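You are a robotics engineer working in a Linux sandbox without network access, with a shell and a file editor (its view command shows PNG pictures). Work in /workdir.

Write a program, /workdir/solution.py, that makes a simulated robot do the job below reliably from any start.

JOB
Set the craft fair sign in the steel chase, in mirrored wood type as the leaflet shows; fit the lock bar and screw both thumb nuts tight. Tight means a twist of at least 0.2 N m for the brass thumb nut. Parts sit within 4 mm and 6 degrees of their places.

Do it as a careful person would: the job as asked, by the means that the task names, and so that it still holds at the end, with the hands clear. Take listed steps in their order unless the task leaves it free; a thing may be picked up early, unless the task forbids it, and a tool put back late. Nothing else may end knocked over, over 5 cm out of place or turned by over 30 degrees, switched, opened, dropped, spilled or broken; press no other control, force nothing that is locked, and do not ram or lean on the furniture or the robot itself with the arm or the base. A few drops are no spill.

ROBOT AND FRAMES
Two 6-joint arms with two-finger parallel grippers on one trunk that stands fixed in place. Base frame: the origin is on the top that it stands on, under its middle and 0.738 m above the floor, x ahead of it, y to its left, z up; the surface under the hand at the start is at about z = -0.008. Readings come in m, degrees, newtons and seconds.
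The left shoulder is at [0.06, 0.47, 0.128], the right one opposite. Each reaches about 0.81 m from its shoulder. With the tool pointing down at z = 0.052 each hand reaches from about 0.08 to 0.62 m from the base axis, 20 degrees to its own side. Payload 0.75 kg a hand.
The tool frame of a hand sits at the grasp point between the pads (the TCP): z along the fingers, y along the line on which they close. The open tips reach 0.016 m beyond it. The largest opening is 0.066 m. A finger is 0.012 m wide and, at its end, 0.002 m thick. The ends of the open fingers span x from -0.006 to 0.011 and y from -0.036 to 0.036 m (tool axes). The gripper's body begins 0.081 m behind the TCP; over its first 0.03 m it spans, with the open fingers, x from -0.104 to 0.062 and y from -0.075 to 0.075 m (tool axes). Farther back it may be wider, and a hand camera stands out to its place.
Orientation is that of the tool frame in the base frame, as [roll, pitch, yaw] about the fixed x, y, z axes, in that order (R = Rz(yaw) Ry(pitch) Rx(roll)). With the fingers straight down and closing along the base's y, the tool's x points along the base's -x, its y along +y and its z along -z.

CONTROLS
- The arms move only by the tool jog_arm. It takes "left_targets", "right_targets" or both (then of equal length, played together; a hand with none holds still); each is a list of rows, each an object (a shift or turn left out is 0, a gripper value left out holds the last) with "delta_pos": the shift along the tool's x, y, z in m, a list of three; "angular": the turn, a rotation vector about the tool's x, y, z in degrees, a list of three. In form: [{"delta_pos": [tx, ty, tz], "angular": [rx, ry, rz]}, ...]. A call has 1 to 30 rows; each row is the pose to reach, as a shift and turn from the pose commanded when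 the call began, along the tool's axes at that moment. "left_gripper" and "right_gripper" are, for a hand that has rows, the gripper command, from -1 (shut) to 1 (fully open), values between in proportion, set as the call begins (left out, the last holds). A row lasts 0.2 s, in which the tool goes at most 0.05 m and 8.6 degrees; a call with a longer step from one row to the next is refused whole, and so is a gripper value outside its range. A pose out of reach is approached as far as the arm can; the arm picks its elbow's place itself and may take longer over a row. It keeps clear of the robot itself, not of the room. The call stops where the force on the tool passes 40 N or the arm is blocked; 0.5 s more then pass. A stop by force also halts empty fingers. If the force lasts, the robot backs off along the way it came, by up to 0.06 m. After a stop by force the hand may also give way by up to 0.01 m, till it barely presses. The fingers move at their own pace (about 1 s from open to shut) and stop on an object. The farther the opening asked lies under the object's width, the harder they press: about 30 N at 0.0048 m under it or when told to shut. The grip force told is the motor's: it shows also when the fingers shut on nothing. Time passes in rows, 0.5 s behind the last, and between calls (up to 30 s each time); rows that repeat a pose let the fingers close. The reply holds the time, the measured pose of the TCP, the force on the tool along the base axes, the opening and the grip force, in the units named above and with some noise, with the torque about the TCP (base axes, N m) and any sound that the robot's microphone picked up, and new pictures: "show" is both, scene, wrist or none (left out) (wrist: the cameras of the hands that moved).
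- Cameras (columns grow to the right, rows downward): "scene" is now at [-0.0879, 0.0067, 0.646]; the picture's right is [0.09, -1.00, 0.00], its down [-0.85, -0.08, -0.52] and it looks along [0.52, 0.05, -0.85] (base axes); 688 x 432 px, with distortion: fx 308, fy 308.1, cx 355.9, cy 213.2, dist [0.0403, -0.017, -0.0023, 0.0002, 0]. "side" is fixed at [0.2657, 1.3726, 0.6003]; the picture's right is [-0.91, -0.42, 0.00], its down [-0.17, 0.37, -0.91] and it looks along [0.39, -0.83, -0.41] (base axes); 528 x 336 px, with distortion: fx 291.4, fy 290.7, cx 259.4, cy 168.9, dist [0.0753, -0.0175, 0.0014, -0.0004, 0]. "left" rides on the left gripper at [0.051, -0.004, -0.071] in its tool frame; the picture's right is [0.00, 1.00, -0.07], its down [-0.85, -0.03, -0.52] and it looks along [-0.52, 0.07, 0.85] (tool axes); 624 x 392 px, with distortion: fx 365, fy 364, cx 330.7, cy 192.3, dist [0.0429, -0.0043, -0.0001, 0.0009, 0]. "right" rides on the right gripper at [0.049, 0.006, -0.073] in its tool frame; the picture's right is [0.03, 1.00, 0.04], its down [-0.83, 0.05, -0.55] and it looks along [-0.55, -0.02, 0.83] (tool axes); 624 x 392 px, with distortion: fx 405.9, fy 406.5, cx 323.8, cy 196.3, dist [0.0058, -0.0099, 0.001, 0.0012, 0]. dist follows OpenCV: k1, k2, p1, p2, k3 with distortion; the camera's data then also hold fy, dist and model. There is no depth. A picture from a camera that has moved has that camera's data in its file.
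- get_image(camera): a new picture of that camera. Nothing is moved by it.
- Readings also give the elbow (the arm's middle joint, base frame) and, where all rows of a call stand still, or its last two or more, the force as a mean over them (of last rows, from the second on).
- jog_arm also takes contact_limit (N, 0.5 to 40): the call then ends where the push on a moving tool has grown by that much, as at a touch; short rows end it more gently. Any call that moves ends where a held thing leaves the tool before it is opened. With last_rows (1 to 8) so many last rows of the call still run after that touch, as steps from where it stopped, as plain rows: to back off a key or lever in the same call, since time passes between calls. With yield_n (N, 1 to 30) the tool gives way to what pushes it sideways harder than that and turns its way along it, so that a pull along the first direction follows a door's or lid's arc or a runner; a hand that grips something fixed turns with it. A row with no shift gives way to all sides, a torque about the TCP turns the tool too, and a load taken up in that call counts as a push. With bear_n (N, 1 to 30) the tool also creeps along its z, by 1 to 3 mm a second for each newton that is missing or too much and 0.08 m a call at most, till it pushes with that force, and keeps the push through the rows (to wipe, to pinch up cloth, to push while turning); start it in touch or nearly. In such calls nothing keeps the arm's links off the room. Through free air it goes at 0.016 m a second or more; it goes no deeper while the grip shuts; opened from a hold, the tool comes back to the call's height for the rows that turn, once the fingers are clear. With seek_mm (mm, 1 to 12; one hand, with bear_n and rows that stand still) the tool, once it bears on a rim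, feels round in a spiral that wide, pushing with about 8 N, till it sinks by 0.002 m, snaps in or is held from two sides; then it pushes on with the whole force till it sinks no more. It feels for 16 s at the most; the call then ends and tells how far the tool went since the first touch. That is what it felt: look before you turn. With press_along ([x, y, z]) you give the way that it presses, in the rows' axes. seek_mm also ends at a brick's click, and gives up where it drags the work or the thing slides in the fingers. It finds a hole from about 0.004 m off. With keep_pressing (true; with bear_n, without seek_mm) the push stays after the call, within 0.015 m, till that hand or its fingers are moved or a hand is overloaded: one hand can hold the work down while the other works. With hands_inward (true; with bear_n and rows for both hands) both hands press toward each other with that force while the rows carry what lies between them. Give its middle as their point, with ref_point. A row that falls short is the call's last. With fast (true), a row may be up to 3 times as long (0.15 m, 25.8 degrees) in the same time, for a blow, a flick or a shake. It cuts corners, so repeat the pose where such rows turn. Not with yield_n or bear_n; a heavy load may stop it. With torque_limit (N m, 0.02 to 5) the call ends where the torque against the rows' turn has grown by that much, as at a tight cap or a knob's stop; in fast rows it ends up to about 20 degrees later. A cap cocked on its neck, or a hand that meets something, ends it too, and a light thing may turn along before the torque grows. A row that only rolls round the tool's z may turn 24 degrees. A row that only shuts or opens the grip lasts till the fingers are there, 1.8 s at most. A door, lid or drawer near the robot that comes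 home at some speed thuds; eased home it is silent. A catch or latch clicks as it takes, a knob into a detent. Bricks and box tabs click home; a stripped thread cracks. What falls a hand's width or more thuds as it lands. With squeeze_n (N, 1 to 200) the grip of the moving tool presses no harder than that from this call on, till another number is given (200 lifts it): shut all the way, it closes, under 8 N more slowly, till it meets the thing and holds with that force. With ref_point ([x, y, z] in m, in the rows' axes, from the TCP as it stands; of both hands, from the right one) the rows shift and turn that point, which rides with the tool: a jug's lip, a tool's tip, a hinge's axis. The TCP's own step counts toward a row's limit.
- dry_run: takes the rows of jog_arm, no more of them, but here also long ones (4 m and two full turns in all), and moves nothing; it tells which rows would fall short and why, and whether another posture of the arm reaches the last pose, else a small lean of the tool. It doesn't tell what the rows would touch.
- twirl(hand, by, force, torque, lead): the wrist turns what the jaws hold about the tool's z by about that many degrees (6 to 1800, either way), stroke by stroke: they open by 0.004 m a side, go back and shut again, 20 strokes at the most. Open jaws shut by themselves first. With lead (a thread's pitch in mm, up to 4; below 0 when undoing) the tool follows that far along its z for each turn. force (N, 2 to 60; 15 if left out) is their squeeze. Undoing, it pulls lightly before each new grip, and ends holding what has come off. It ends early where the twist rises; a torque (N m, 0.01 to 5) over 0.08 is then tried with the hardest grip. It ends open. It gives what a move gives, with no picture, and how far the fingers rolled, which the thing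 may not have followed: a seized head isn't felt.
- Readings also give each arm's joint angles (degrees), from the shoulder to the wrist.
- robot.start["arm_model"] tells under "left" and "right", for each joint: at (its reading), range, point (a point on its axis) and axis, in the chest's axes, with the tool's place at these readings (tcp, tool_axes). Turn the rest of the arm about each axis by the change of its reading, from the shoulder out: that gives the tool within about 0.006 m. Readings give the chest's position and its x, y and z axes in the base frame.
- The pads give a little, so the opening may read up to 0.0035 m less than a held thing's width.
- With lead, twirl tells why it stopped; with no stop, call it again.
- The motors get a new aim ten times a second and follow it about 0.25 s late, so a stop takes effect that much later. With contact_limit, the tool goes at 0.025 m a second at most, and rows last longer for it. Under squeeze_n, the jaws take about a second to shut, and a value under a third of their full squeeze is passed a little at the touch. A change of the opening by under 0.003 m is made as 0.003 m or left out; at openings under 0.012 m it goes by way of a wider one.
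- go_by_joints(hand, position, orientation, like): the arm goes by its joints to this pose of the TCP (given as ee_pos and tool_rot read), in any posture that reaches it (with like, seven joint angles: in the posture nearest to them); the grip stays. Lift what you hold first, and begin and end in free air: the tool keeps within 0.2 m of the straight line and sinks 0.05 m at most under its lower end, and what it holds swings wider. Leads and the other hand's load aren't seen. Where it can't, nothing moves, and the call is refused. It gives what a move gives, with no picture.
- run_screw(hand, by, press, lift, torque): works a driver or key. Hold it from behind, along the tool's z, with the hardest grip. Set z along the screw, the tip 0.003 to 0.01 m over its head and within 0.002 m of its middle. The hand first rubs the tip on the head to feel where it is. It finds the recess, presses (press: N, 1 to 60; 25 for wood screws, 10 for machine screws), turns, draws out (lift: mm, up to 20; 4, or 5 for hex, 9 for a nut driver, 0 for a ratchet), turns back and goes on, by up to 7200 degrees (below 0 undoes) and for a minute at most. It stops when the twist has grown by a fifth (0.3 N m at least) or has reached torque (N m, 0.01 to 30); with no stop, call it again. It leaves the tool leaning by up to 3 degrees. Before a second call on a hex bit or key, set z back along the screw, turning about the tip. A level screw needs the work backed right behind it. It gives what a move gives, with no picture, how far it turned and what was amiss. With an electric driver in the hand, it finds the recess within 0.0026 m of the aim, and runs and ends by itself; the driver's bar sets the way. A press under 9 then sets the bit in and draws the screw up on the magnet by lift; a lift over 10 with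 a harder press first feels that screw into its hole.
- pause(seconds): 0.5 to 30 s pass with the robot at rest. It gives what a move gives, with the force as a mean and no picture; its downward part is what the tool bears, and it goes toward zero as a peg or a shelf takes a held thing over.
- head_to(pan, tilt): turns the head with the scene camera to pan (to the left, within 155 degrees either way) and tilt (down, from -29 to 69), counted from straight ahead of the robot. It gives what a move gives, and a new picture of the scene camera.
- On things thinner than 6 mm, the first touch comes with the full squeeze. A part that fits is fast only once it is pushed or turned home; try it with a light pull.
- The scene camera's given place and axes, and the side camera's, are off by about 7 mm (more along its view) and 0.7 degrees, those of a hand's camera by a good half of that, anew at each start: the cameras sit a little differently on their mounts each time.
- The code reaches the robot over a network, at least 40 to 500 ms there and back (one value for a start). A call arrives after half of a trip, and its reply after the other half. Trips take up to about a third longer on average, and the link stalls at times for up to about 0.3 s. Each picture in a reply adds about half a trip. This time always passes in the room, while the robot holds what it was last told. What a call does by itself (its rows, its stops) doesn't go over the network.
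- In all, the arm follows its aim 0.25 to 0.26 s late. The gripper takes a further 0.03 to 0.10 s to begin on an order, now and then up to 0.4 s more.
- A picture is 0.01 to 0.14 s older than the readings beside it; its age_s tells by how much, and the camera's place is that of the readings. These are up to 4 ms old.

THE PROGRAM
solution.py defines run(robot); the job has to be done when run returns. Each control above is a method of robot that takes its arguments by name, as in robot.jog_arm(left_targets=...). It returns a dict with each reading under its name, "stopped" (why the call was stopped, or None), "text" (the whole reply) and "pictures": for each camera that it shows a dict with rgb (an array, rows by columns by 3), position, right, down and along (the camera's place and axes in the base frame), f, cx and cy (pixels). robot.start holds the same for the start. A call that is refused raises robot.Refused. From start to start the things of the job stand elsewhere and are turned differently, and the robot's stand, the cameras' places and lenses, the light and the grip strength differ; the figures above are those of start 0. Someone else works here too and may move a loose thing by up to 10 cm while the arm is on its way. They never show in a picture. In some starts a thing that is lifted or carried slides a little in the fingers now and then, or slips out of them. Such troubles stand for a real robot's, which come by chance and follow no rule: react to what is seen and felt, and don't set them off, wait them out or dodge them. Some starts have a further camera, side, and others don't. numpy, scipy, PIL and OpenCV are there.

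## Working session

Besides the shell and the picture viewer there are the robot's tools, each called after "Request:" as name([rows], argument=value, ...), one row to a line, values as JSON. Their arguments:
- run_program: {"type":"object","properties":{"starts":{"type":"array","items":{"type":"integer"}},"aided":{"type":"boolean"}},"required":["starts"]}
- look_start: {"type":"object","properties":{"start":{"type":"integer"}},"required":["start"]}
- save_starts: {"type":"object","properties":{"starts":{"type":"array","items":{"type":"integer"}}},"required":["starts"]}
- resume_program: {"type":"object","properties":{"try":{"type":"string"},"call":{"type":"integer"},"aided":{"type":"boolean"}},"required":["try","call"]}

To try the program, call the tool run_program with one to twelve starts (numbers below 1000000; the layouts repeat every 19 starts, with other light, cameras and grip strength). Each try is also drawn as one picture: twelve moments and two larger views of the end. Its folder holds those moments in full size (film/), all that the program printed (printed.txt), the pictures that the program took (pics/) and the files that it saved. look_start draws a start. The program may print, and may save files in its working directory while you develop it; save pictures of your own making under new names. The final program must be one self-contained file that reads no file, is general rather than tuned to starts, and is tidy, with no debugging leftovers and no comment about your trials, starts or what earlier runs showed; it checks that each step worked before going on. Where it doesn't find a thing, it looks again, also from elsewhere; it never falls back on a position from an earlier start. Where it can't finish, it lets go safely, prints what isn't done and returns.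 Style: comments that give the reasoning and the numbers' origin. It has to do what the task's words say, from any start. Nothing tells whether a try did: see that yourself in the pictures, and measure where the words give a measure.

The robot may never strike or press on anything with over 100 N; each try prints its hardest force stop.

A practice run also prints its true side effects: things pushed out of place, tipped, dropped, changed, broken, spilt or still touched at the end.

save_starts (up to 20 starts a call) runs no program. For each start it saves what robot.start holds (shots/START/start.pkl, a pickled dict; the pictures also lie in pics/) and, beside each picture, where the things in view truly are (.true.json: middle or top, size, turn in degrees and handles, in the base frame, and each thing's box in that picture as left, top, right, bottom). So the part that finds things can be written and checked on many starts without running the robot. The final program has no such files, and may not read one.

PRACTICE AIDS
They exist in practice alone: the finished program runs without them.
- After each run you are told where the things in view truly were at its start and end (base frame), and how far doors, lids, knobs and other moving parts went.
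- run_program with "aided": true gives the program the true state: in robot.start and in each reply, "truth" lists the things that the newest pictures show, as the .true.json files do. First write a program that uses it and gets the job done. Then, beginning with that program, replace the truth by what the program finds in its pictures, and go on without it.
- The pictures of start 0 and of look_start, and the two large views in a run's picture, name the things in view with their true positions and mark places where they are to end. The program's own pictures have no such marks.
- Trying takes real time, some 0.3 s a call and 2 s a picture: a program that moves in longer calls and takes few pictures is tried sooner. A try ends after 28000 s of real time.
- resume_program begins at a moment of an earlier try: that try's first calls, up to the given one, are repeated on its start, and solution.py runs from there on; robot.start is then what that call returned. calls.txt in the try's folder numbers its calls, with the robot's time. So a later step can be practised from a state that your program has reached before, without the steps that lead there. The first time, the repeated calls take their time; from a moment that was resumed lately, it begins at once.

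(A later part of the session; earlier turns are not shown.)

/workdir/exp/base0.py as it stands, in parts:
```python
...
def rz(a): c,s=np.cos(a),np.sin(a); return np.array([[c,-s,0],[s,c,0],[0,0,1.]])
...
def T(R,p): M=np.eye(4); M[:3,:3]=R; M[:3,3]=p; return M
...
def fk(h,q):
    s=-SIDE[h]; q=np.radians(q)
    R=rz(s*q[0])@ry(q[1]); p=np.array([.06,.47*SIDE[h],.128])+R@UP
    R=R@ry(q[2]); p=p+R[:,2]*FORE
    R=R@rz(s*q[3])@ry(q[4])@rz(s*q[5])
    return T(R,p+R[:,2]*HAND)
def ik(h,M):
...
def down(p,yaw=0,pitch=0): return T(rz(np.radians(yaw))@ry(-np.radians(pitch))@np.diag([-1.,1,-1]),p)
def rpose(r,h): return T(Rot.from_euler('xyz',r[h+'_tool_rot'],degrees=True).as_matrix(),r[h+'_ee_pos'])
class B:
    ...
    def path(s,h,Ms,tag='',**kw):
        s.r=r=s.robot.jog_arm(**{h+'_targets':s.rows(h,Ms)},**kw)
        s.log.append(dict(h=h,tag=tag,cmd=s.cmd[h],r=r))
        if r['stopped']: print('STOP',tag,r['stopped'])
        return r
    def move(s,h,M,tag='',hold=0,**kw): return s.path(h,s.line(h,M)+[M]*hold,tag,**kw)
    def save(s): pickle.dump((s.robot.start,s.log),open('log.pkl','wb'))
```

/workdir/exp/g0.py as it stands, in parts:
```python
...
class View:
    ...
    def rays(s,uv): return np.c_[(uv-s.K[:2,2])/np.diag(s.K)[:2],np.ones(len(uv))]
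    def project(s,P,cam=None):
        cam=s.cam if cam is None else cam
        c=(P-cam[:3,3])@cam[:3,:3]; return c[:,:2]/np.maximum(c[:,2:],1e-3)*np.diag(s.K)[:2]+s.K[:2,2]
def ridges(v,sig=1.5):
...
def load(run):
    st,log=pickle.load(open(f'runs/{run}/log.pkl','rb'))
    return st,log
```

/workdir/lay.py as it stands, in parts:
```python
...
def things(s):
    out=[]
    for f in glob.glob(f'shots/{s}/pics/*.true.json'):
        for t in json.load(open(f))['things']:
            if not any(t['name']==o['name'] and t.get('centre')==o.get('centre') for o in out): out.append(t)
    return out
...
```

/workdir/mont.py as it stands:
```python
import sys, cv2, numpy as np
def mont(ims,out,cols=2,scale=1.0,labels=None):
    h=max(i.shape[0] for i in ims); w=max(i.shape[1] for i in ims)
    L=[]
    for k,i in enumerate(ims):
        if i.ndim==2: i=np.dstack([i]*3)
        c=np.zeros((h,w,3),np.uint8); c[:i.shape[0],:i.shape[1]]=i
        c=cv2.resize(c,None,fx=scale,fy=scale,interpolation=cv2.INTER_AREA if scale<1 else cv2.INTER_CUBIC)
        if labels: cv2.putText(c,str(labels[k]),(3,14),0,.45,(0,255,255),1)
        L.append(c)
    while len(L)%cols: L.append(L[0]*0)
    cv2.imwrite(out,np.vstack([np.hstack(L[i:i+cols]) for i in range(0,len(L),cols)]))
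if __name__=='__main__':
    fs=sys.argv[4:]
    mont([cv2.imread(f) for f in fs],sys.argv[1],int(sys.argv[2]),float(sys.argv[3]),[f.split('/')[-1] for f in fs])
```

View /workdir/v/a.png

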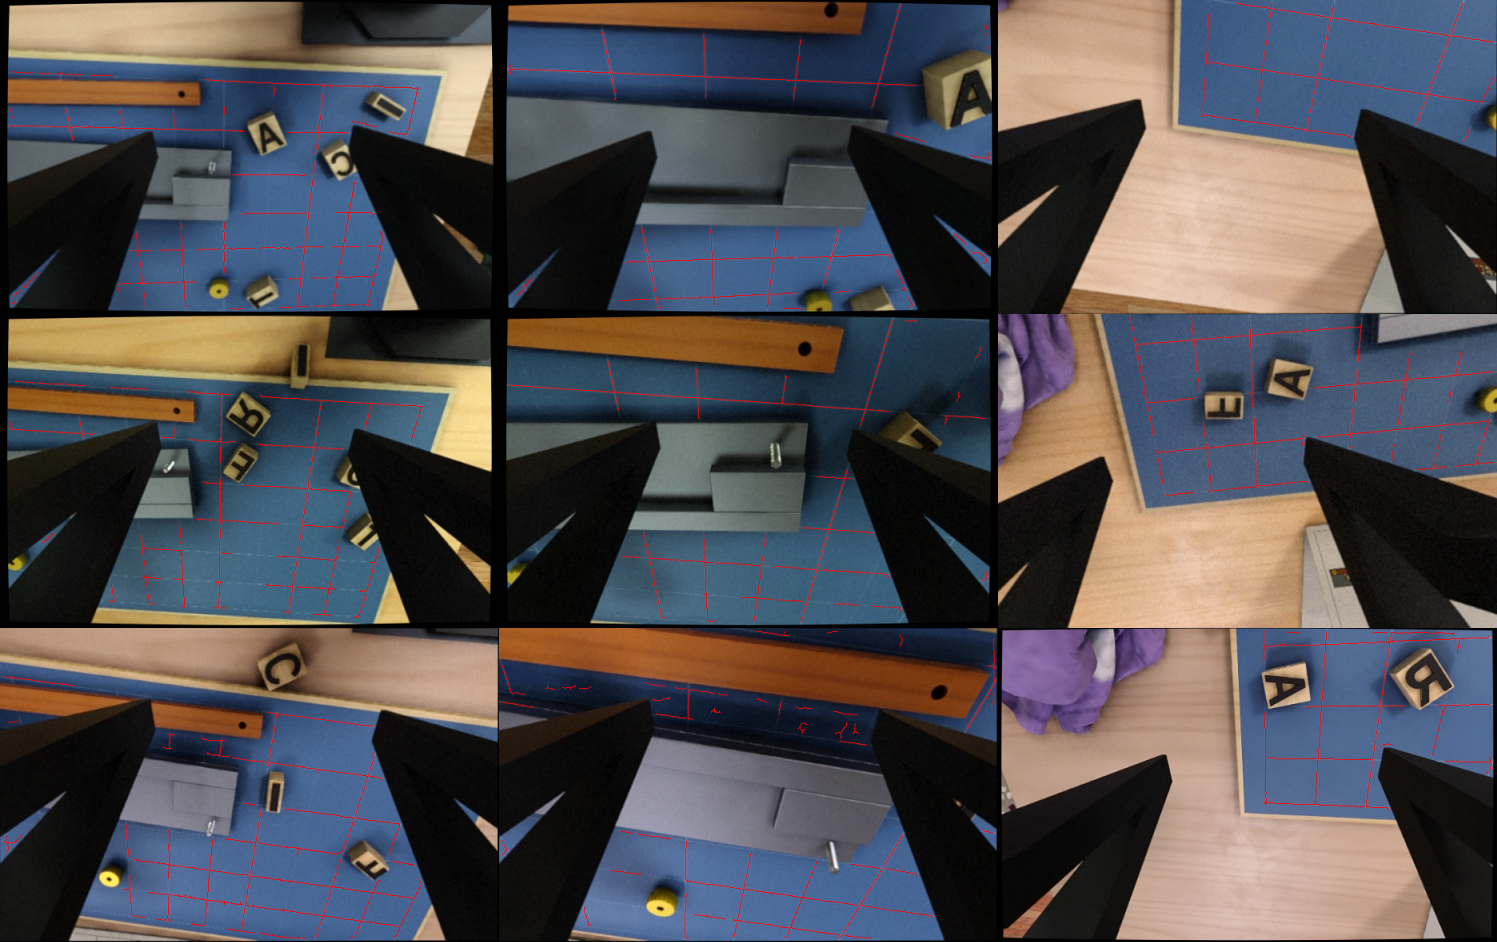

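```bash
cd /workdir && cat >> exp/g0.py <<'E'
from lay import things
from scipy.optimize import least_squares
def rv(w): return Rot.from_rotvec(w).as_matrix()
def nudge(M,x,piv):
    R=rv(x[3:6]); return T(R@M[:3,:3],R@(M[:3,3]-piv)+piv+x[:3])
def board_frame(s):
    for k in (s,s%19,s%19+19,s%19+38):
        try: b=[t for t in things(k) if 'board' in t['name']][0]; break
        except IndexError: pass
    return T(rz(np.radians(b['yaw']+90)),[*b['centre'][:2],b['foot_top_z'][1]])
PITCH=np.array([.05,.05])
def hit(rays,cam,z=0):
    d=rays@cam[:3,:3].T; t=(z-cam[2,3])/d[:,2]; return cam[:3,3]+d*t[:,None],t
def gridfit(v,Bd,tcp):
    I=np.linalg.inv(Bd); cam0=I@v.read; piv=(I@np.r_[tcp,1])[:3]
    p,d,w=ridges(v)
    if len(p)<100: return None
    r=v.rays(p); r2=v.rays(p+d)
    P,_=hit(r,cam0);D=hit(r2,cam0)[0]-P
    ax=(np.abs(D[:,0])>np.abs(D[:,1])).astype(int); n=np.arange(len(p))
    sub=n[::max(1,len(n)//400)]
    best=(-1,)
    for a in np.radians(np.arange(-8,8.1,2)):
      for b in np.radians(np.arange(-8,8.1,2)):
        for c in np.radians(np.arange(-8,8.1,2)):
          cam=nudge(cam0,np.array([0,0,0,a,b,c]),piv)
          for dz in(-.015,-.0075,0,.0075,.015):
            u=hit(r[sub],cam,-dz)[0][np.arange(len(sub)),ax[sub]]
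            e=np.exp(2j*np.pi*u/.05); s0,s1=e[ax[sub]==0].sum(),e[ax[sub]==1].sum()
            if abs(s0)+abs(s1)>best[0]: best=(abs(s0)+abs(s1),np.array([-np.angle(s0)/2/np.pi*.05,-np.angle(s1)/2/np.pi*.05,dz,a,b,c]))
    def res(x):
        P,t=hit(r,nudge(cam0,x,piv)); u=P[n,ax]; return (u-np.round(u/PITCH[ax])*PITCH[ax])/t*v.K[0,0]
    x=best[1]
    for sc in(5,1.,.4): x=least_squares(res,x,loss='cauchy',f_scale=sc).x
    e=res(x); v.cam=nudge(cam0,x,piv); v.pts=(r,ax,e)
    return x,np.mean(np.abs(e)<1),np.median(np.abs(e)),len(e)
def ortho(v,z,x0,x1,y0,y1,res=.001,F=np.eye(4)):
    X,Y=np.meshgrid(np.arange(x1,x0,-res),np.arange(y1,y0,-res),indexing='ij')
    P=np.c_[X.ravel(),Y.ravel(),np.full(X.size,z)]@F[:3,:3].T+F[:3,3]
    uv=v.project(P).reshape(*X.shape,2).astype(np.float32)
    return cv2.remap(v.rgb,uv[...,0],uv[...,1],cv2.INTER_CUBIC)
E
cat > exp/t1.py <<'E'
exec(open('exp/g0.py').read())
ims=[];ALL={}
for s in(0,2,5):
    st,log=load(f'005_start{s}'); Bd=board_frame(s)
    L=[l for l in log if l['r'].get('pictures') and l['tag']!='leaflet']
    O=[];ALL[s]=[]
    for l in L:
        h=l['h'];v=View(l['r']['pictures'][h]); o=gridfit(v,Bd,l['r'][h+'_ee_pos'])
        if o is None: continue
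        x=o[0]; 
        if s!=5: print(s,h,l['tag'],np.array(l['r'][h+'_ee_pos']),x[:3]*1000,np.degrees(x[3:]),np.round(o[1:],2))
        ALL[s].append((l,v.__dict__))
        if l['tag']=='survey':
            im=ortho(v,0,-.25,.2,-.47,.47,.00065); im[im.max(2)<30]=np.nan; O.append(im)
    ims.append(np.clip(np.nan_to_num(np.nanmedian(O,0))*1.6,0,255).astype(np.uint8)[...,::-1])
pickle.dump(ALL,open('v/all5.pkl','wb'))
mont(ims[:1],'v/a.png',1,1)
E
python3 -W ignore -c "exec(open('exp/t1.py').read())"
```

```text
0 left survey [0.25 0.5  0.22] [-0.89  0.94 -0.11] [-0.24  0.7   0.55] [   0.91    0.25 2237.  ]
0 left survey [0.35 0.5  0.22] [-1.42  1.02  0.8 ] [-0.09  0.6   0.52] [   0.92    0.23 2006.  ]
0 left survey [0.45 0.5  0.22] [-1.02  1.31  0.88] [-0.09  0.73  0.54] [   0.96    0.19 1590.  ]
0 left survey [0.4  0.3  0.22] [-1.04  2.85  0.55] [0.14 0.48 0.48] [   0.95    0.17 3012.  ]
0 left survey [0.3  0.3  0.22] [-0.27  3.35 -0.24] [0.14 0.62 0.51] [   0.94    0.2  3147.  ]
0 left survey [0.2  0.3  0.22] [ 0.42  3.27 -0.79] [0.35 0.55 0.54] [   0.93    0.23 3083.  ]
0 left survey [0.2  0.1  0.22] [ 2.23  3.55 -0.59] [0.53 0.46 0.55] [   0.91    0.31 3110.  ]
0 left survey [0.3  0.1  0.22] [ 0.71  3.81 -0.82] [0.43 0.31 0.45] [   0.87    0.24 3171.  ]
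0 left survey [0.4  0.1  0.22] [0.68 3.64 0.13] [0.31 0.46 0.49] [   0.92    0.19 3278.  ]
0 left finger [0.36 0.3  0.12] [-0.3   3.36 -0.03] [0.2  0.79 0.5 ] [   0.96    0.18 2955.  ]
0 left finger [0.36 0.3  0.12] [-0.46  3.38 -0.17] [0.19 0.73 0.53] [   0.91    0.19 2779.  ]
0 left finger [0.36 0.3  0.12] [-0.66  3.6   0.06] [0.14 0.67 0.5 ] [   0.9     0.24 2921.  ]
0 left finger [0.36 0.3  0.12] [-0.65  3.59  0.09] [0.13 0.68 0.5 ] [   0.93    0.24 2821.  ]
0 left finger [0.36 0.3  0.12] [-0.34  3.86 -0.07] [0.11 0.66 0.5 ] [   0.95    0.21 2989.  ]
0 left close [0.25 0.3  0.1 ] [ 0.11  3.9  -0.33] [0.28 0.61 0.52] [   0.88    0.21 2976.  ]
0 left close [0.25 0.2  0.1 ] [ 0.88  4.58 -0.01] [0.42 0.55 0.48] [   0.88    0.2  2433.  ]
0 left close [0.25 0.1  0.1 ] [ 1.6   4.63 -0.58] [0.44 0.36 0.51] [   0.93    0.15 2389.  ]
0 right survey [ 0.2  -0.28  0.22] [ 2.41  1.22 -2.36] [ 0.38 -3.98  2.72] [   0.95    0.15 2986.  ]
0 right survey [ 0.3  -0.28  0.22] [ 1.24 -0.58 -2.96] [-0.43 -3.96  2.84] [   0.98    0.15 2409.  ]
0 right survey [ 0.4  -0.28  0.22] [-0.13  0.13 -3.02] [-1.02 -3.82  2.61] [   0.99    0.13 1749.  ]
0 right survey [ 0.4  -0.09  0.22] [0.81 6.5  6.07] [ 1.57 -4.79  0.92] [   0.99    0.14 2752.  ]
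0 right survey [ 0.3  -0.09  0.21] [-3.47  2.94 -5.13] [ 0.42 -3.51  2.35] [   0.92    0.2  3259.  ]
0 right survey [ 0.2  -0.09  0.22] [-2.08  5.78 -1.44] [ 1.68 -3.66  2.45] [   0.94    0.22 4247.  ]
0 right finger [ 0.36 -0.16  0.12] [-0.9   5.4  -0.18] [-0.12 -3.87  3.68] [   0.98    0.14 2670.  ]
0 right finger [ 0.36 -0.16  0.12] [-0.88  5.44 -0.09] [-0.12 -3.84  3.69] [   0.95    0.14 2633.  ]
0 right finger [ 0.36 -0.16  0.12] [-1.1   5.26  0.06] [-0.05 -3.87  3.73] [   0.94    0.15 2755.  ]
0 right finger [ 0.36 -0.16  0.12] [-0.79  5.07 -0.04] [-0.01 -3.83  3.75] [   0.94    0.18 2610.  ]
0 right finger [ 0.36 -0.16  0.12] [-0.81  5.01  0.02] [ 0.02 -3.84  3.76] [   0.96    0.18 2687.  ]
0 right close [ 0.25 -0.11  0.1 ] [-2.65  6.7   0.35] [ 1.31 -3.58  4.11] [   0.92    0.19 3435.  ]
0 right close [ 0.25 -0.01  0.1 ] [-4.65  7.23  0.88] [ 1.61 -3.55  3.56] [   0.93    0.2  2638.  ]
2 left survey [0.25 0.5  0.22] [-1.57  2.57  3.34] [-0.06 -1.5   0.67] [   0.95    0.22 1898.  ]
2 left survey [0.35 0.5  0.22] [-1.5   3.03  3.53] [-0.04 -1.4   0.7 ] [   0.98    0.16 1767.  ]
2 left survey [0.45 0.5  0.22] [-1.8   4.65  2.56] [-0.27 -1.36  0.62] [   0.96    0.14 1447.  ]
2 left survey [0.4  0.3  0.22] [-2.81  3.53  3.23] [-0.93 -1.09  0.65] [   0.95    0.17 3005.  ]
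2 left survey [0.3  0.3  0.22] [-2.85  1.97  3.75] [-0.9  -0.8   0.76] [   0.94    0.19 3414.  ]
2 left survey [0.2  0.3  0.22] [-3.28  1.35  4.11] [-1.11 -0.45  0.77] [   0.95    0.23 2769.  ]
2 left survey [0.2  0.1  0.22] [-2.63  1.59  6.42] [-1.01  0.32  0.67] [   0.94    0.23 1426.  ]
2 left survey [0.3  0.1  0.22] [-1.97  2.29  5.11] [-1.05  0.08  0.64] [   0.93    0.2  2542.  ]
2 left survey [0.4  0.1  0.22] [-3.21  4.    4.05] [-1.01 -0.52  0.4 ] [   0.94    0.18 2988.  ]
2 left finger [0.36 0.3  0.13] [-2.17  1.77  4.15] [-0.88 -0.71  1.02] [   0.93    0.21 3215.  ]
2 left finger [0.36 0.3  0.12] [-2.14  1.77  4.08] [-0.87 -0.71  1.04] [   0.95    0.22 2814.  ]
2 left finger [0.36 0.3  0.12] [-2.19  1.84  4.19] [-0.87 -0.73  1.05] [   0.91    0.21 2905.  ]
2 left finger [0.36 0.3  0.12] [-2.2   1.85  4.29] [-0.88 -0.73  1.05] [   0.91    0.23 2808.  ]
2 left finger [0.36 0.3  0.12] [-2.43  1.76  4.1 ] [-0.86 -0.88  1.06] [   0.89    0.21 2940.  ]
2 left close [0.25 0.3  0.1 ] [-2.88  0.02  4.26] [-0.91 -0.49  1.16] [   0.95    0.22 2950.  ]
2 left close [0.25 0.2  0.1 ] [-3.28  0.09  5.18] [-1.05 -0.05  1.15] [   0.96    0.22 2362.  ]
2 left close [0.25 0.1  0.1 ] [-3.58  0.44  5.55] [-1.1   0.22  1.01] [   0.95    0.2  2100.  ]
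2 right survey [ 0.2  -0.28  0.22] [-1.5   3.1  -3.43] [ 1.6  -0.29  0.77] [   0.95    0.21 1990.  ]
2 right survey [ 0.3  -0.28  0.22] [-0.5   3.44 -4.11] [ 1.41 -0.53  0.77] [   0.96    0.21 2282.  ]
2 right survey [ 0.4  -0.28  0.22] [-0.47  3.35 -4.31] [ 1.29 -0.76  0.8 ] [   0.98    0.19 2587.  ]
2 right survey [ 0.4  -0.09  0.23] [-1.13  4.67  1.57] [ 2.18 -1.05  1.02] [   0.98    0.17 3276.  ]
2 right survey [ 0.3  -0.09  0.21] [-2.53  3.23 -2.4 ] [1.66 0.   0.82] [   0.97    0.19 2918.  ]
2 right survey [ 0.2  -0.09  0.22] [-2.86  3.42 -1.39] [1.67 0.33 0.72] [   0.95    0.22 2003.  ]
2 right finger [ 0.36 -0.16  0.12] [-1.28  4.51 -3.04] [ 1.43 -0.29  0.72] [   0.96    0.16 2478.  ]
2 right finger [ 0.36 -0.16  0.12] [-1.16  4.45 -3.07] [ 1.4  -0.3   0.72] [   0.96    0.15 2256.  ]
2 right finger [ 0.36 -0.16  0.12] [-1.14  4.35 -2.77] [ 1.42 -0.3   0.7 ] [   0.98    0.16 2257.  ]
2 right finger [ 0.36 -0.16  0.12] [-1.22  4.39 -2.78] [ 1.41 -0.34  0.7 ] [   0.96    0.2  2334.  ]
2 right finger [ 0.36 -0.16  0.12] [-1.26  4.38 -2.8 ] [ 1.41 -0.36  0.71] [   0.96    0.2  2591.  ]
2 right close [ 0.25 -0.11  0.09] [-2.41  4.4  -2.44] [1.59 0.22 0.68] [   0.97    0.15 2042.  ]
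2 right close [ 0.25 -0.01  0.1 ] [-3.23  4.43 -1.81] [1.61 0.27 0.77] [   0.96    0.17 1692.  ]
```

View /workdir/v/a.png

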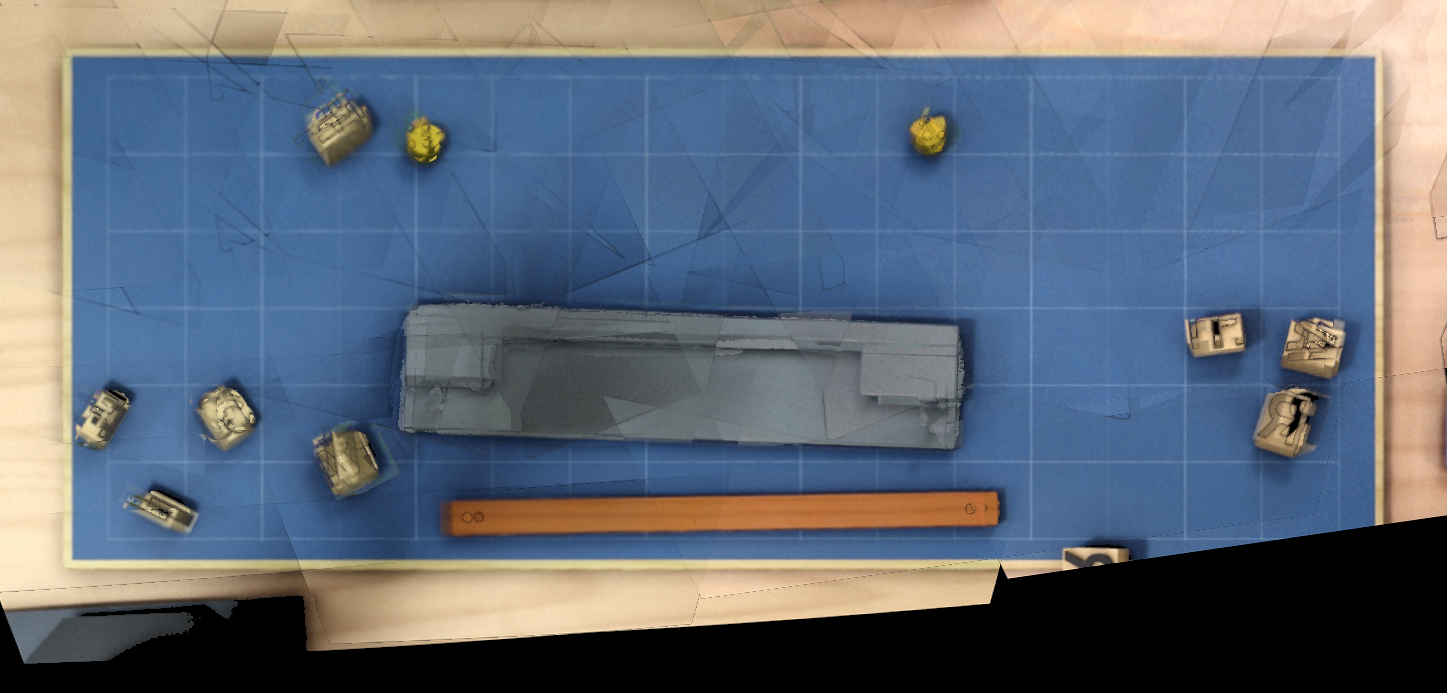

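```bash
cd /workdir
cat > exp/e2.py <<'E'
def run(robot):
    b=B(robot); TR=robot.start['truth']
    def th(n): return [t for t in TR if n in t['name']]
    def look(h,P,yaw,pitch,dist,tag,row=-.2):
        p=robot.start['pictures'][h]; M0=rpose(robot.start,h)
        C=np.linalg.inv(M0)@T(np.c_[p['right'],p['down'],p['along']],p['position'])
        M=down([0,0,0],yaw,pitch); c=(M@C@np.array([0,row*dist,dist,1]))[:3]
        M[:3,3]=np.array(P)-c; M[2,3]=max(M[2,3],.065)
        b.move(h,M,tag,hold=1,show='wrist')
    b.move('right',down([.3,-.25,.2])); b.move('left',down([.3,.45,.2]))
    for t in th('block'):
        h='left' if t['centre'][1]>0 else 'right'
        look(h,t['centre'],0,-20,.15,'glyph')
    b.move('right',down([.3,-.25,.2]))
    P=th('nut')[0]['centre']
    look('left',P,0,0,.14,'nut');look('left',P,0,25,.14,'nut',0.2);look('left',P,-60,30,.14,'nut',.2)
    P=[.285,.275,.02]
    for yaw,pitch in((-90,25),(-90,0),(-45,20),(0,25),(0,-25),(45,0),(90,0),(120,0)): look('left',P,yaw,pitch,.15,'chase',-.1 if pitch<10 else .1)
    b.move('left',down([.3,.3,.15]))
    P=[.255,-.055,.02]
    for yaw,pitch in((0,0),(0,25),(45,20),(90,25),(90,0),(0,-20)): look('right',P,yaw,pitch,.16,'chase',-.1 if pitch<10 else .1)
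    b.move('right',down([.3,-.13,.07],90,25))
    for yaw in(0,-45,-90):
        b.move('left',down([.3,.02,.08],yaw,0),'other',hold=1,show='wrist'); b.move('right',down([.3,-.10,.08],90,30),'seeother',hold=1,show='wrist')
    b.move('right',down([.3,-.25,.2]))
    h='left'; M=down([.40,.15,.08],-45,0); b.move(h,M,'f0',hold=1,show='wrist'); q=ik(h,M)
    for k in list(range(1,9))+list(range(7,-9,-1))+list(range(-7,9)):
        b.path(h,[fk(h,q+k*.2)]*2,'step',show='wrist')
    rng=np.random.default_rng(0)
    for k in range(8):
        b.move(h,fk(h,q+rng.choice([-1.5,1.5],6)),'away',hold=1)
        A=np.array([1,1,1,1,1,1.])
        b.path(h,[fk(h,q+A*a*(-1)**i) for i,a in enumerate(np.linspace(1.4,0,10)) for _ in range(1+k%2)],'dither',show='wrist')
    b.save()
E
cat exp/base0.py exp/e2.py > solution.py
```

```text
(no output)
```

Request:
run_program(starts=[19], aided=true)

```text
start 19: the program crashed; ended at 133 s after 82 calls; force stops 0; side effects: none; picture: runs/006_start19/film.png
truly, at the start (base frame, m): steel type chase middle [0.293, 0.107, 0.019], turned -95.0 degrees; letter r block middle [0.242, -0.282, 0.014], turned -111.0 degrees; letter i block middle [0.227, 0.447, 0.014], turned 150.0 degrees; letter a block middle [0.252, 0.326, 0.014], turned 113.0 degrees; letter f block middle [0.289, 0.484, 0.014], turned -124.0 degrees; flower block middle [0.127, -0.255, 0.002], turned -179.0 degrees; letter t block middle [0.463, 0.319, 0.014], turned -149.0 degrees; letter f block middle [0.302, -0.243, 0.014], turned 4.0 degrees; letter a block middle [0.29, -0.303, 0.014], turned 163.0 degrees; letter r block middle [0.157, -0.16, 0.014], turned 175.0 degrees; letter c block middle [0.285, 0.404, 0.014], turned 121.0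 degrees; lock bar middle [0.205, 0.084, 0.009], turned 88.0 degrees; brass thumb nut middle [0.452, 0.265, 0.011], turned -48.0 degrees; brass thumb nut middle [0.44, -0.063, 0.011], turned 66.0 degrees; purple t-shirt middle [0.282, -0.485, 0.024], its own corners (two of the hem, then the upper outer ends) [[0.194, -0.489, -0.007], [0.269, -0.479, -0.007], [0.323, -0.587, -0.007], [0.227, -0.407, -0.007]], the middle of its top edge [0.368, -0.516, -0.007], 21% lying open; blue work board middle [0.339, 0.077, -0.002], turned -93.0 degrees
truly, at the end (base frame, m): steel type chase middle [0.293, 0.107, 0.019], turned -95.0 degrees; letter r block middle [0.231, -0.225, 0.014], turned -112.0 degrees; letter i block middle [0.227, 0.447, 0.014], turned 150.0 degrees; letter a block middle [0.252, 0.326, 0.014], turned 113.0 degrees; letter f block middle [0.289, 0.484, 0.014], turned -124.0 degrees; flower block middle [0.127, -0.255, 0.002], turned -179.0 degrees; letter t block middle [0.463, 0.319, 0.014], turned -149.0 degrees; letter f block middle [0.302, -0.243, 0.014], turned 4.0 degrees; letter a block middle [0.29, -0.303, 0.014], turned 163.0 degrees; letter r block middle [0.157, -0.16, 0.014], turned 175.0 degrees; letter c block middle [0.285, 0.404, 0.014], turned 121.0 degrees; lock bar middle [0.205, 0.084, 0.009], turned 88.0 degrees; brass thumb nut middle [0.452, 0.265, 0.011], turned -48.0 degrees; brass thumb nut middle [0.44, -0.063, 0.011], turned 66.0 degrees; blue work board middle [0.339, 0.077, -0.002], turned -93.0 degrees; typesetting leaflet middle [0.652, 0.093, 0.124], turned -93.0 degrees
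Traceback (most recent call last):
  File "solution.py", line 75, in run
    b.path(h,[fk(h,q+A*a*(-1)**i) for i,a in enumerate(np.linspace(1.4,0,10)) for _ in range(1+k%2)],'dither',show='wrist')
    ~~~~~~^^^^^^^^^^^^^^^^^^^^^^^^^^^^^^^^^^^^^^^^^^^^^^^^^^^^^^^^^^^^^^^^^^^^^^^^^^^^^^^^^^^^^^^^^^^^^^^^^^^^^^^^^^^^^^^^^
  File "solution.py", line 37, in path
    s.r=r=s.robot.jog_arm(**{h+'_targets':s.rows(h,Ms)},**kw)
          ~~~~~~~~~~~~~~~^^^^^^^^^^^^^^^^^^^^^^^^^^^^^^^^^^^^
Refused: row 2 steps farther than a row can; nothing moved
```

```bash
cd /workdir && sed -i 's/np.linspace(1.4,0,10)/np.linspace(1.0,0,10)/; s/^def run(robot):/def run(robot):\n    b=B(robot)\n    try: go(robot,b)\n    finally: b.save()\ndef go(robot,b):/; s/    b=B(robot); TR/    TR/' exp/e2.py && cat exp/base0.py exp/e2.py > solution.py
```

```text
(no output)
```

Request:
run_program(starts=[19], aided=true)

```text
start 19: the program ran to its end; ended at 171 s after 96 calls; force stops 0; side effects: none; picture: runs/007_start19/film.png
truly, at the start (base frame, m): steel type chase middle [0.293, 0.107, 0.019], turned -95.0 degrees; letter r block middle [0.242, -0.282, 0.014], turned -111.0 degrees; letter i block middle [0.227, 0.447, 0.014], turned 150.0 degrees; letter a block middle [0.252, 0.326, 0.014], turned 113.0 degrees; letter f block middle [0.289, 0.484, 0.014], turned -124.0 degrees; flower block middle [0.127, -0.255, 0.002], turned -179.0 degrees; letter t block middle [0.463, 0.319, 0.014], turned -149.0 degrees; letter f block middle [0.302, -0.243, 0.014], turned 4.0 degrees; letter a block middle [0.29, -0.303, 0.014], turned 163.0 degrees; letter r block middle [0.157, -0.16, 0.014], turned 175.0 degrees; letter c block middle [0.285, 0.404, 0.014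], turned 121.0 degrees; lock bar middle [0.205, 0.084, 0.009], turned 88.0 degrees; brass thumb nut middle [0.452, 0.265, 0.011], turned -48.0 degrees; brass thumb nut middle [0.44, -0.063, 0.011], turned 66.0 degrees; purple t-shirt middle [0.282, -0.485, 0.024], its own corners (two of the hem, then the upper outer ends) [[0.194, -0.489, -0.007], [0.269, -0.479, -0.007], [0.323, -0.587, -0.007], [0.227, -0.407, -0.007]], the middle of its top edge [0.368, -0.516, -0.007], 21% lying open; blue work board middle [0.339, 0.077, -0.002], turned -93.0 degrees
truly, at the end (base frame, m): steel type chase middle [0.293, 0.107, 0.019], turned -95.0 degrees; letter r block middle [0.242, -0.282, 0.014], turned -111.0 degrees; letter i block middle [0.227, 0.447, 0.014], turned 150.0 degrees; letter a block middle [0.252, 0.326, 0.014], turned 113.0 degrees; letter f block middle [0.289, 0.484, 0.014], turned -124.0 degrees; flower block middle [0.127, -0.255, 0.002], turned -179.0 degrees; letter t block middle [0.501, 0.396, 0.014], turned -146.0 degrees; letter f block middle [0.302, -0.243, 0.014], turned 4.0 degrees; letter a block middle [0.29, -0.303, 0.014], turned 163.0 degrees; letter r block middle [0.157, -0.16, 0.014], turned 175.0 degrees; letter c block middle [0.285, 0.404, 0.014], turned 121.0 degrees; lock bar middle [0.205, 0.084, 0.009], turned 88.0 degrees; brass thumb nut middle [0.452, 0.265, 0.011], turned -48.0 degrees; blue work board middle [0.339, 0.077, -0.002], turned -93.0 degrees; typesetting leaflet middle [0.652, 0.093, 0.124], turned -93.0 degrees; cream work board middle [0.39, 0.089, -0.202], turned -93.0 degrees
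```

```bash
cd /workdir && cat > exp/t1.py <<'E'
exec(open('exp/g0.py').read())
st,log=load('007_start19'); Bd=board_frame(19)
L=[l for l in log if l['tag'] in('nut','chase','seeother')]
mont([l['r']['pictures'][l['h']]['rgb'][:300,100:520,::-1] for l in L],'v/a.png',4,.95,list(range(30)))
first=None
for l in log:
    if l['tag'] not in('f0','step','away','dither'): continue
    h=l['h'];M=rpose(l['r'],h);qr=ik(h,M);qc=ik(h,l['cmd'])
    if first is None: q0=qc
    s=f"{l['tag']:6} {(qc-q0)[0]:5.2f} {qr-qc} {(M-l['cmd'])[:3,3]*1000}"
    if l['r'].get('pictures'):
        v=View(l['r']['pictures'][h]); gridfit(v,Bd,M[:3,3]); Mt=Bd@v.cam@np.linalg.inv(v.read)@M
        d=ik(h,Mt)-qr
        if first is None: first=d; p0=(Mt-M)[:3,3]
        s+=f" true-read {d-first} {((Mt-M)[:3,3]-p0)*1000}"
    print(s)
E
python3 -W ignore -c "exec(open('exp/t1.py').read())"
```

```text
f0      0.00 [-0.25  1.45 -0.2  -0.16  0.05 -0.3 ] [  1.4   2.2 -10.8] true-read [0. 0. 0. 0. 0. 0.] [0. 0. 0.]
step    0.20 [-0.1   1.22 -0.22 -0.24 -0.09  0.11] [ 1.35  0.96 -8.79] true-read [ 0.01  0.06 -0.14  0.01  0.16  0.02] [ 0.08 -0.15  0.2 ]
step    0.40 [-0.19  0.98 -0.25 -0.34 -0.12 -0.01] [ 2.41  1.39 -6.7 ] true-read [ 0.04  0.02  0.04 -0.02 -0.02  0.05] [-0.26 -0.1  -0.33]
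step    0.60 [-0.05  0.78 -0.24 -0.53 -0.14  0.13] [ 2.19  0.9  -5.14] true-read [ 0.04  0.04 -0.05 -0.05  0.05  0.08] [-0.04 -0.14 -0.06]
step    0.80 [-0.23  0.53 -0.37 -0.32  0.14 -0.07] [ 2.67  1.49 -2.51] true-read [ 0.06  0.02  0.   -0.05 -0.02  0.08] [-0.1  -0.21 -0.14]
step    1.00 [-0.11  0.36 -0.26 -0.51 -0.1  -0.06] [ 2.76  0.94 -1.7 ] true-read [ 0.05  0.02  0.03 -0.05 -0.04  0.07] [-0.08 -0.09 -0.22]
step    1.20 [-0.14  0.17 -0.3  -0.29  0.24 -0.11] [1.86 1.07 0.08] true-read [ 0.08 -0.02  0.07 -0.11 -0.1   0.15] [-0.11 -0.16 -0.15]
step    1.40 [-0.11  0.07 -0.3  -0.47  0.14 -0.08] [2.47 0.98 0.83] true-read [ 0.08 -0.04  0.11 -0.14 -0.13  0.14] [-0.09 -0.   -0.16]
step    1.60 [-0.19  0.06 -0.39 -0.34  0.33 -0.14] [2.48 1.26 1.36] true-read [ 0.14 -0.    0.06 -0.16 -0.12  0.21] [-0.21 -0.39 -0.23]
step    1.40 [-0.03  0.34 -0.24 -0.25  0.6   0.05] [-0.13  1.58 -1.47] true-read [ 0.08 -0.    0.03 -0.12 -0.08  0.14] [ 0.   -0.25 -0.05]
step    1.20 [ 0.18  0.52 -0.13 -0.15  0.41  0.28] [-1.64  0.27 -3.42] true-read [ 0.13 -0.02  0.07 -0.15 -0.12  0.19] [-0.19 -0.39 -0.08]
step    1.00 [ 0.09  0.72  0.06 -0.08  0.52  0.22] [-2.44  1.74 -5.9 ] true-read [ 0.1   0.02 -0.02 -0.12 -0.03  0.18] [-0.05 -0.37 -0.01]
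step    0.80 [ 0.12  0.92 -0.03 -0.31  0.52  0.28] [-1.83  1.89 -7.11] true-read [ 0.1   0.03  0.05 -0.11 -0.1   0.16] [-0.17 -0.36 -0.36]
step    0.60 [ 0.01  1.11 -0.11 -0.13  0.6   0.17] [-1.71  2.1  -8.34] true-read [ 0.02  0.03 -0.05 -0.03  0.03  0.03] [ 0.12 -0.13  0.07]
step    0.40 [-0.06  1.32 -0.05  0.06  0.64  0.01] [ -2.19   2.49 -10.3 ] true-read [ 0.07  0.03 -0.03 -0.06 -0.02  0.1 ] [-0.08 -0.39 -0.07]
step    0.20 [ 0.17  1.54 -0.03 -0.16  0.59  0.26] [ -3.05   1.76 -12.29] true-read [ 0.03  0.04 -0.02 -0.   -0.02  0.02] [-0.   -0.27 -0.19]
step    0.00 [ 0.13  1.49  0.18 -0.27  0.43  0.22] [ -2.9   2.5 -12.9] true-read [ 0.08  0.1  -0.14 -0.01  0.13  0.06] [-0.27 -0.55 -0.12]
step   -0.20 [ 0.19  1.48  0.09 -0.27  0.62  0.34] [ -3.34   2.21 -12.44] true-read [ 0.02  0.03 -0.01 -0.    0.02  0.02] [-0.14 -0.06 -0.25]
step   -0.40 [ 0.19  1.39  0.23 -0.26  0.26  0.3 ] [ -2.87   1.7  -12.5 ] true-read [ 0.04  0.09 -0.15 -0.    0.1   0.06] [ 0.06 -0.44 -0.03]
step   -0.60 [ 0.17  1.53  0.29 -0.26  0.26  0.34] [ -2.99   2.06 -13.99] true-read [ 0.04  0.04 -0.09 -0.03  0.11  0.08] [-0.09 -0.17  0.06]
step   -0.80 [ 0.08  1.47  0.05 -0.13  0.44  0.08] [ -2.3   1.8 -12.4] true-read [ 0.03  0.05 -0.04 -0.03  0.05  0.06] [-0.1 -0.1 -0.3]
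step   -1.00 [ 0.14  1.58  0.12 -0.12  0.55  0.1 ] [ -3.19   1.91 -13.74] true-read [ 0.03  0.12 -0.15 -0.04  0.1   0.08] [ 0.14 -0.35 -0.3 ]
step   -1.20 [ 0.18  1.41  0.17 -0.08  0.25  0.2 ] [ -2.77   0.89 -12.7 ] true-read [ 0.02  0.09 -0.15 -0.07  0.14  0.12] [ 0.18 -0.09 -0.13]
step   -1.40 [ 0.15  1.47  0.27 -0.16  0.28  0.27] [ -2.84   1.64 -13.69] true-read [ 0.04  0.04 -0.07 -0.09  0.1   0.17] [-0.09 -0.09 -0.15]
step   -1.60 [ 0.11  1.68  0.05 -0.14  0.58  0.29] [ -2.7    1.77 -14.41] true-read [ 0.05  0.1  -0.11 -0.06  0.07  0.14] [ 0.01 -0.37 -0.39]
step   -1.40 [-0.09  1.42 -0.08 -0.33  0.16  0.09] [  0.46   2.04 -11.49] true-read [ 0.06  0.08 -0.09 -0.07  0.06  0.16] [-0.07 -0.34 -0.39]
step   -1.20 [-0.3   1.21 -0.25 -0.33  0.15 -0.19] [ 2.33  2.69 -8.8 ] true-read [ 0.04  0.09 -0.16 -0.05  0.16  0.14] [-0.   -0.32 -0.13]
step   -1.00 [-0.26  1.05 -0.35 -0.34  0.02 -0.22] [ 2.91  1.81 -6.94] true-read [ 0.03  0.06 -0.12 -0.07  0.11  0.14] [ 0.09 -0.21 -0.08]
step   -0.80 [-0.11  0.88 -0.48 -0.58  0.14 -0.07] [ 2.9  1.2 -4.8] true-read [ 0.05  0.06 -0.09 -0.07  0.11  0.16] [-0.08 -0.18 -0.16]
step   -0.60 [-0.12  0.67 -0.52 -0.29  0.41 -0.14] [ 1.81  0.96 -2.89] true-read [ 0.01 -0.01  0.05 -0.05 -0.07  0.05] [ 0.03  0.03 -0.36]
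step   -0.40 [-0.2   0.49 -0.32 -0.29  0.1  -0.28] [ 2.43  1.3  -2.4 ] true-read [ 0.03  0.05 -0.04 -0.04  0.01  0.08] [ 0.02 -0.19 -0.36]
step   -0.20 [-0.09  0.23 -0.44 -0.5  -0.01 -0.16] [3.16 0.31 0.36] true-read [ 0.05  0.05 -0.02 -0.04  0.    0.11] [-0.11 -0.25 -0.46]
step    0.00 [-0.21  0.06 -0.47 -0.31  0.11  0.09] [3.3 0.6 1.9] true-read [ 0.08  0.02 -0.06 -0.08  0.08  0.15] [-0.19 -0.32  0.01]
step    0.20 [-0.28 -0.11 -0.41 -0.2   0.02  0.02] [3.55 0.66 2.91] true-read [ 0.06  0.06 -0.08 -0.04  0.11  0.11] [-0.22 -0.29 -0.18]
step    0.40 [-0.15 -0.1  -0.34 -0.42  0.04  0.06] [3.01 0.69 2.5 ] true-read [ 0.05  0.06 -0.08 -0.05  0.07  0.08] [-0.   -0.29 -0.18]
step    0.60 [-0.25  0.03 -0.49 -0.21  0.17  0.03] [3.29 0.6  2.16] true-read [ 0.04  0.03 -0.03 -0.04  0.    0.05] [ 0.02 -0.25 -0.17]
step    0.80 [-0.08 -0.07 -0.59 -0.4   0.06  0.1 ] [ 3.47 -0.61  3.39] true-read [ 0.05  0.01 -0.02 -0.06  0.06  0.1 ] [-0.12 -0.06 -0.03]
step    1.00 [-0.24  0.1  -0.67 -0.4   0.27 -0.02] [4.06 0.64 2.4 ] true-read [ 0.1  -0.03  0.08 -0.1  -0.08  0.12] [-0.32 -0.28 -0.16]
step    1.20 [-0.32  0.1  -0.65 -0.18  0.06 -0.22] [4.46 0.07 2.28] true-read [ 0.06 -0.07  0.14 -0.05 -0.11  0.05] [-0.3   0.01 -0.14]
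step    1.40 [-0.2   0.19 -0.69 -0.37  0.3  -0.09] [3.67 0.28 1.73] true-read [ 0.06  0.04 -0.01 -0.09 -0.02  0.08] [ 0.06 -0.16 -0.18]
step    1.60 [-0.29  0.12 -0.78 -0.25  0.17 -0.28] [ 4.68 -0.24  2.66] true-read [ 0.1  -0.01  0.03 -0.14 -0.06  0.16] [-0.04 -0.24  0.01]
away    1.50 [-0.18  0.28 -0.66 -0.1   0.6   0.05] [2.07 0.48 1.  ]
dither  0.00 [-0.03  1.05 -0.25 -0.25  0.39 -0.05] [ 0.   1.5 -7.3] true-read [ 0.03  0.02  0.02 -0.04 -0.02  0.04] [-0.1  -0.06 -0.3 ]
away   -1.50 [ 0.06  1.51 -0.06 -0.46  0.34  0.06] [ -0.67   2.01 -12.15]
dither  0.00 [-0.06  0.62 -0.51 -0.33  0.48  0.14] [ 1.4  0.9 -2.5] true-read [ 0.05  0.04 -0.05 -0.04  0.02  0.08] [-0.01 -0.3  -0.14]
away    1.50 [-0.08  0.36 -1.36 -0.36  0.6  -0.1 ] [ 4.67 -2.03  3.55]
dither  0.00 [-0.13  1.19 -0.32 -0.25  0.22 -0.05] [ 1.1  1.5 -8.1] true-read [ 0.04  0.06 -0.04 -0.02 -0.    0.04] [-0.04 -0.32 -0.35]
away    1.50 [ 0.06  0.25 -0.2  -0.44  0.3   0.26] [ 0.49  0.86 -1.08]
dither  0.00 [ 0.02  0.58 -0.2  -0.34  0.61  0.32] [-0.5  1.8 -3.7] true-read [ 0.03  0.04 -0.02 -0.05  0.04  0.07] [-0.08 -0.01 -0.3 ]
away   -1.50 [-0.07  0.14 -1.12 -0.    0.67  0.05] [ 2.99 -1.86  4.25]
dither  0.00 [-0.07  1.23 -0.19 -0.25  0.25  0.31] [ 0.2  1.7 -9.1] true-read [ 0.05  0.05 -0.02 -0.01 -0.02  0.05] [-0.13 -0.32 -0.32]
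away    1.50 [-0.09  1.66  0.01 -0.44  0.63 -0.03] [ -0.79   3.85 -14.1 ]
dither  0.00 [-0.2   0.68 -0.22 -0.35  0.43  0.  ] [ 1.2  2.7 -4.4] true-read [ 0.04  0.06 -0.08 -0.03  0.06  0.08] [-0.05 -0.26 -0.15]
away   -1.50 [-0.11  1.61  0.1  -0.04  0.5   0.1 ] [ -1.67   2.96 -14.1 ]
dither  0.00 [-0.08  0.39 -0.36 -0.12  0.37 -0.04] [ 0.9  0.6 -1.4] true-read [ 0.03  0.03  0.01 -0.03 -0.    0.01] [-0.09 -0.07 -0.39]
away   -1.50 [-0.12  1.55  0.04 -0.46  0.12 -0.32] [  0.53   2.91 -12.95]
dither  0.00 [-0.3   0.97 -0.08 -0.14  0.11  0.04] [ 1.4  2.7 -7.5] true-read [ 0.03  0.07 -0.02 -0.02 -0.01  0.05] [-0.05 -0.18 -0.47]
```

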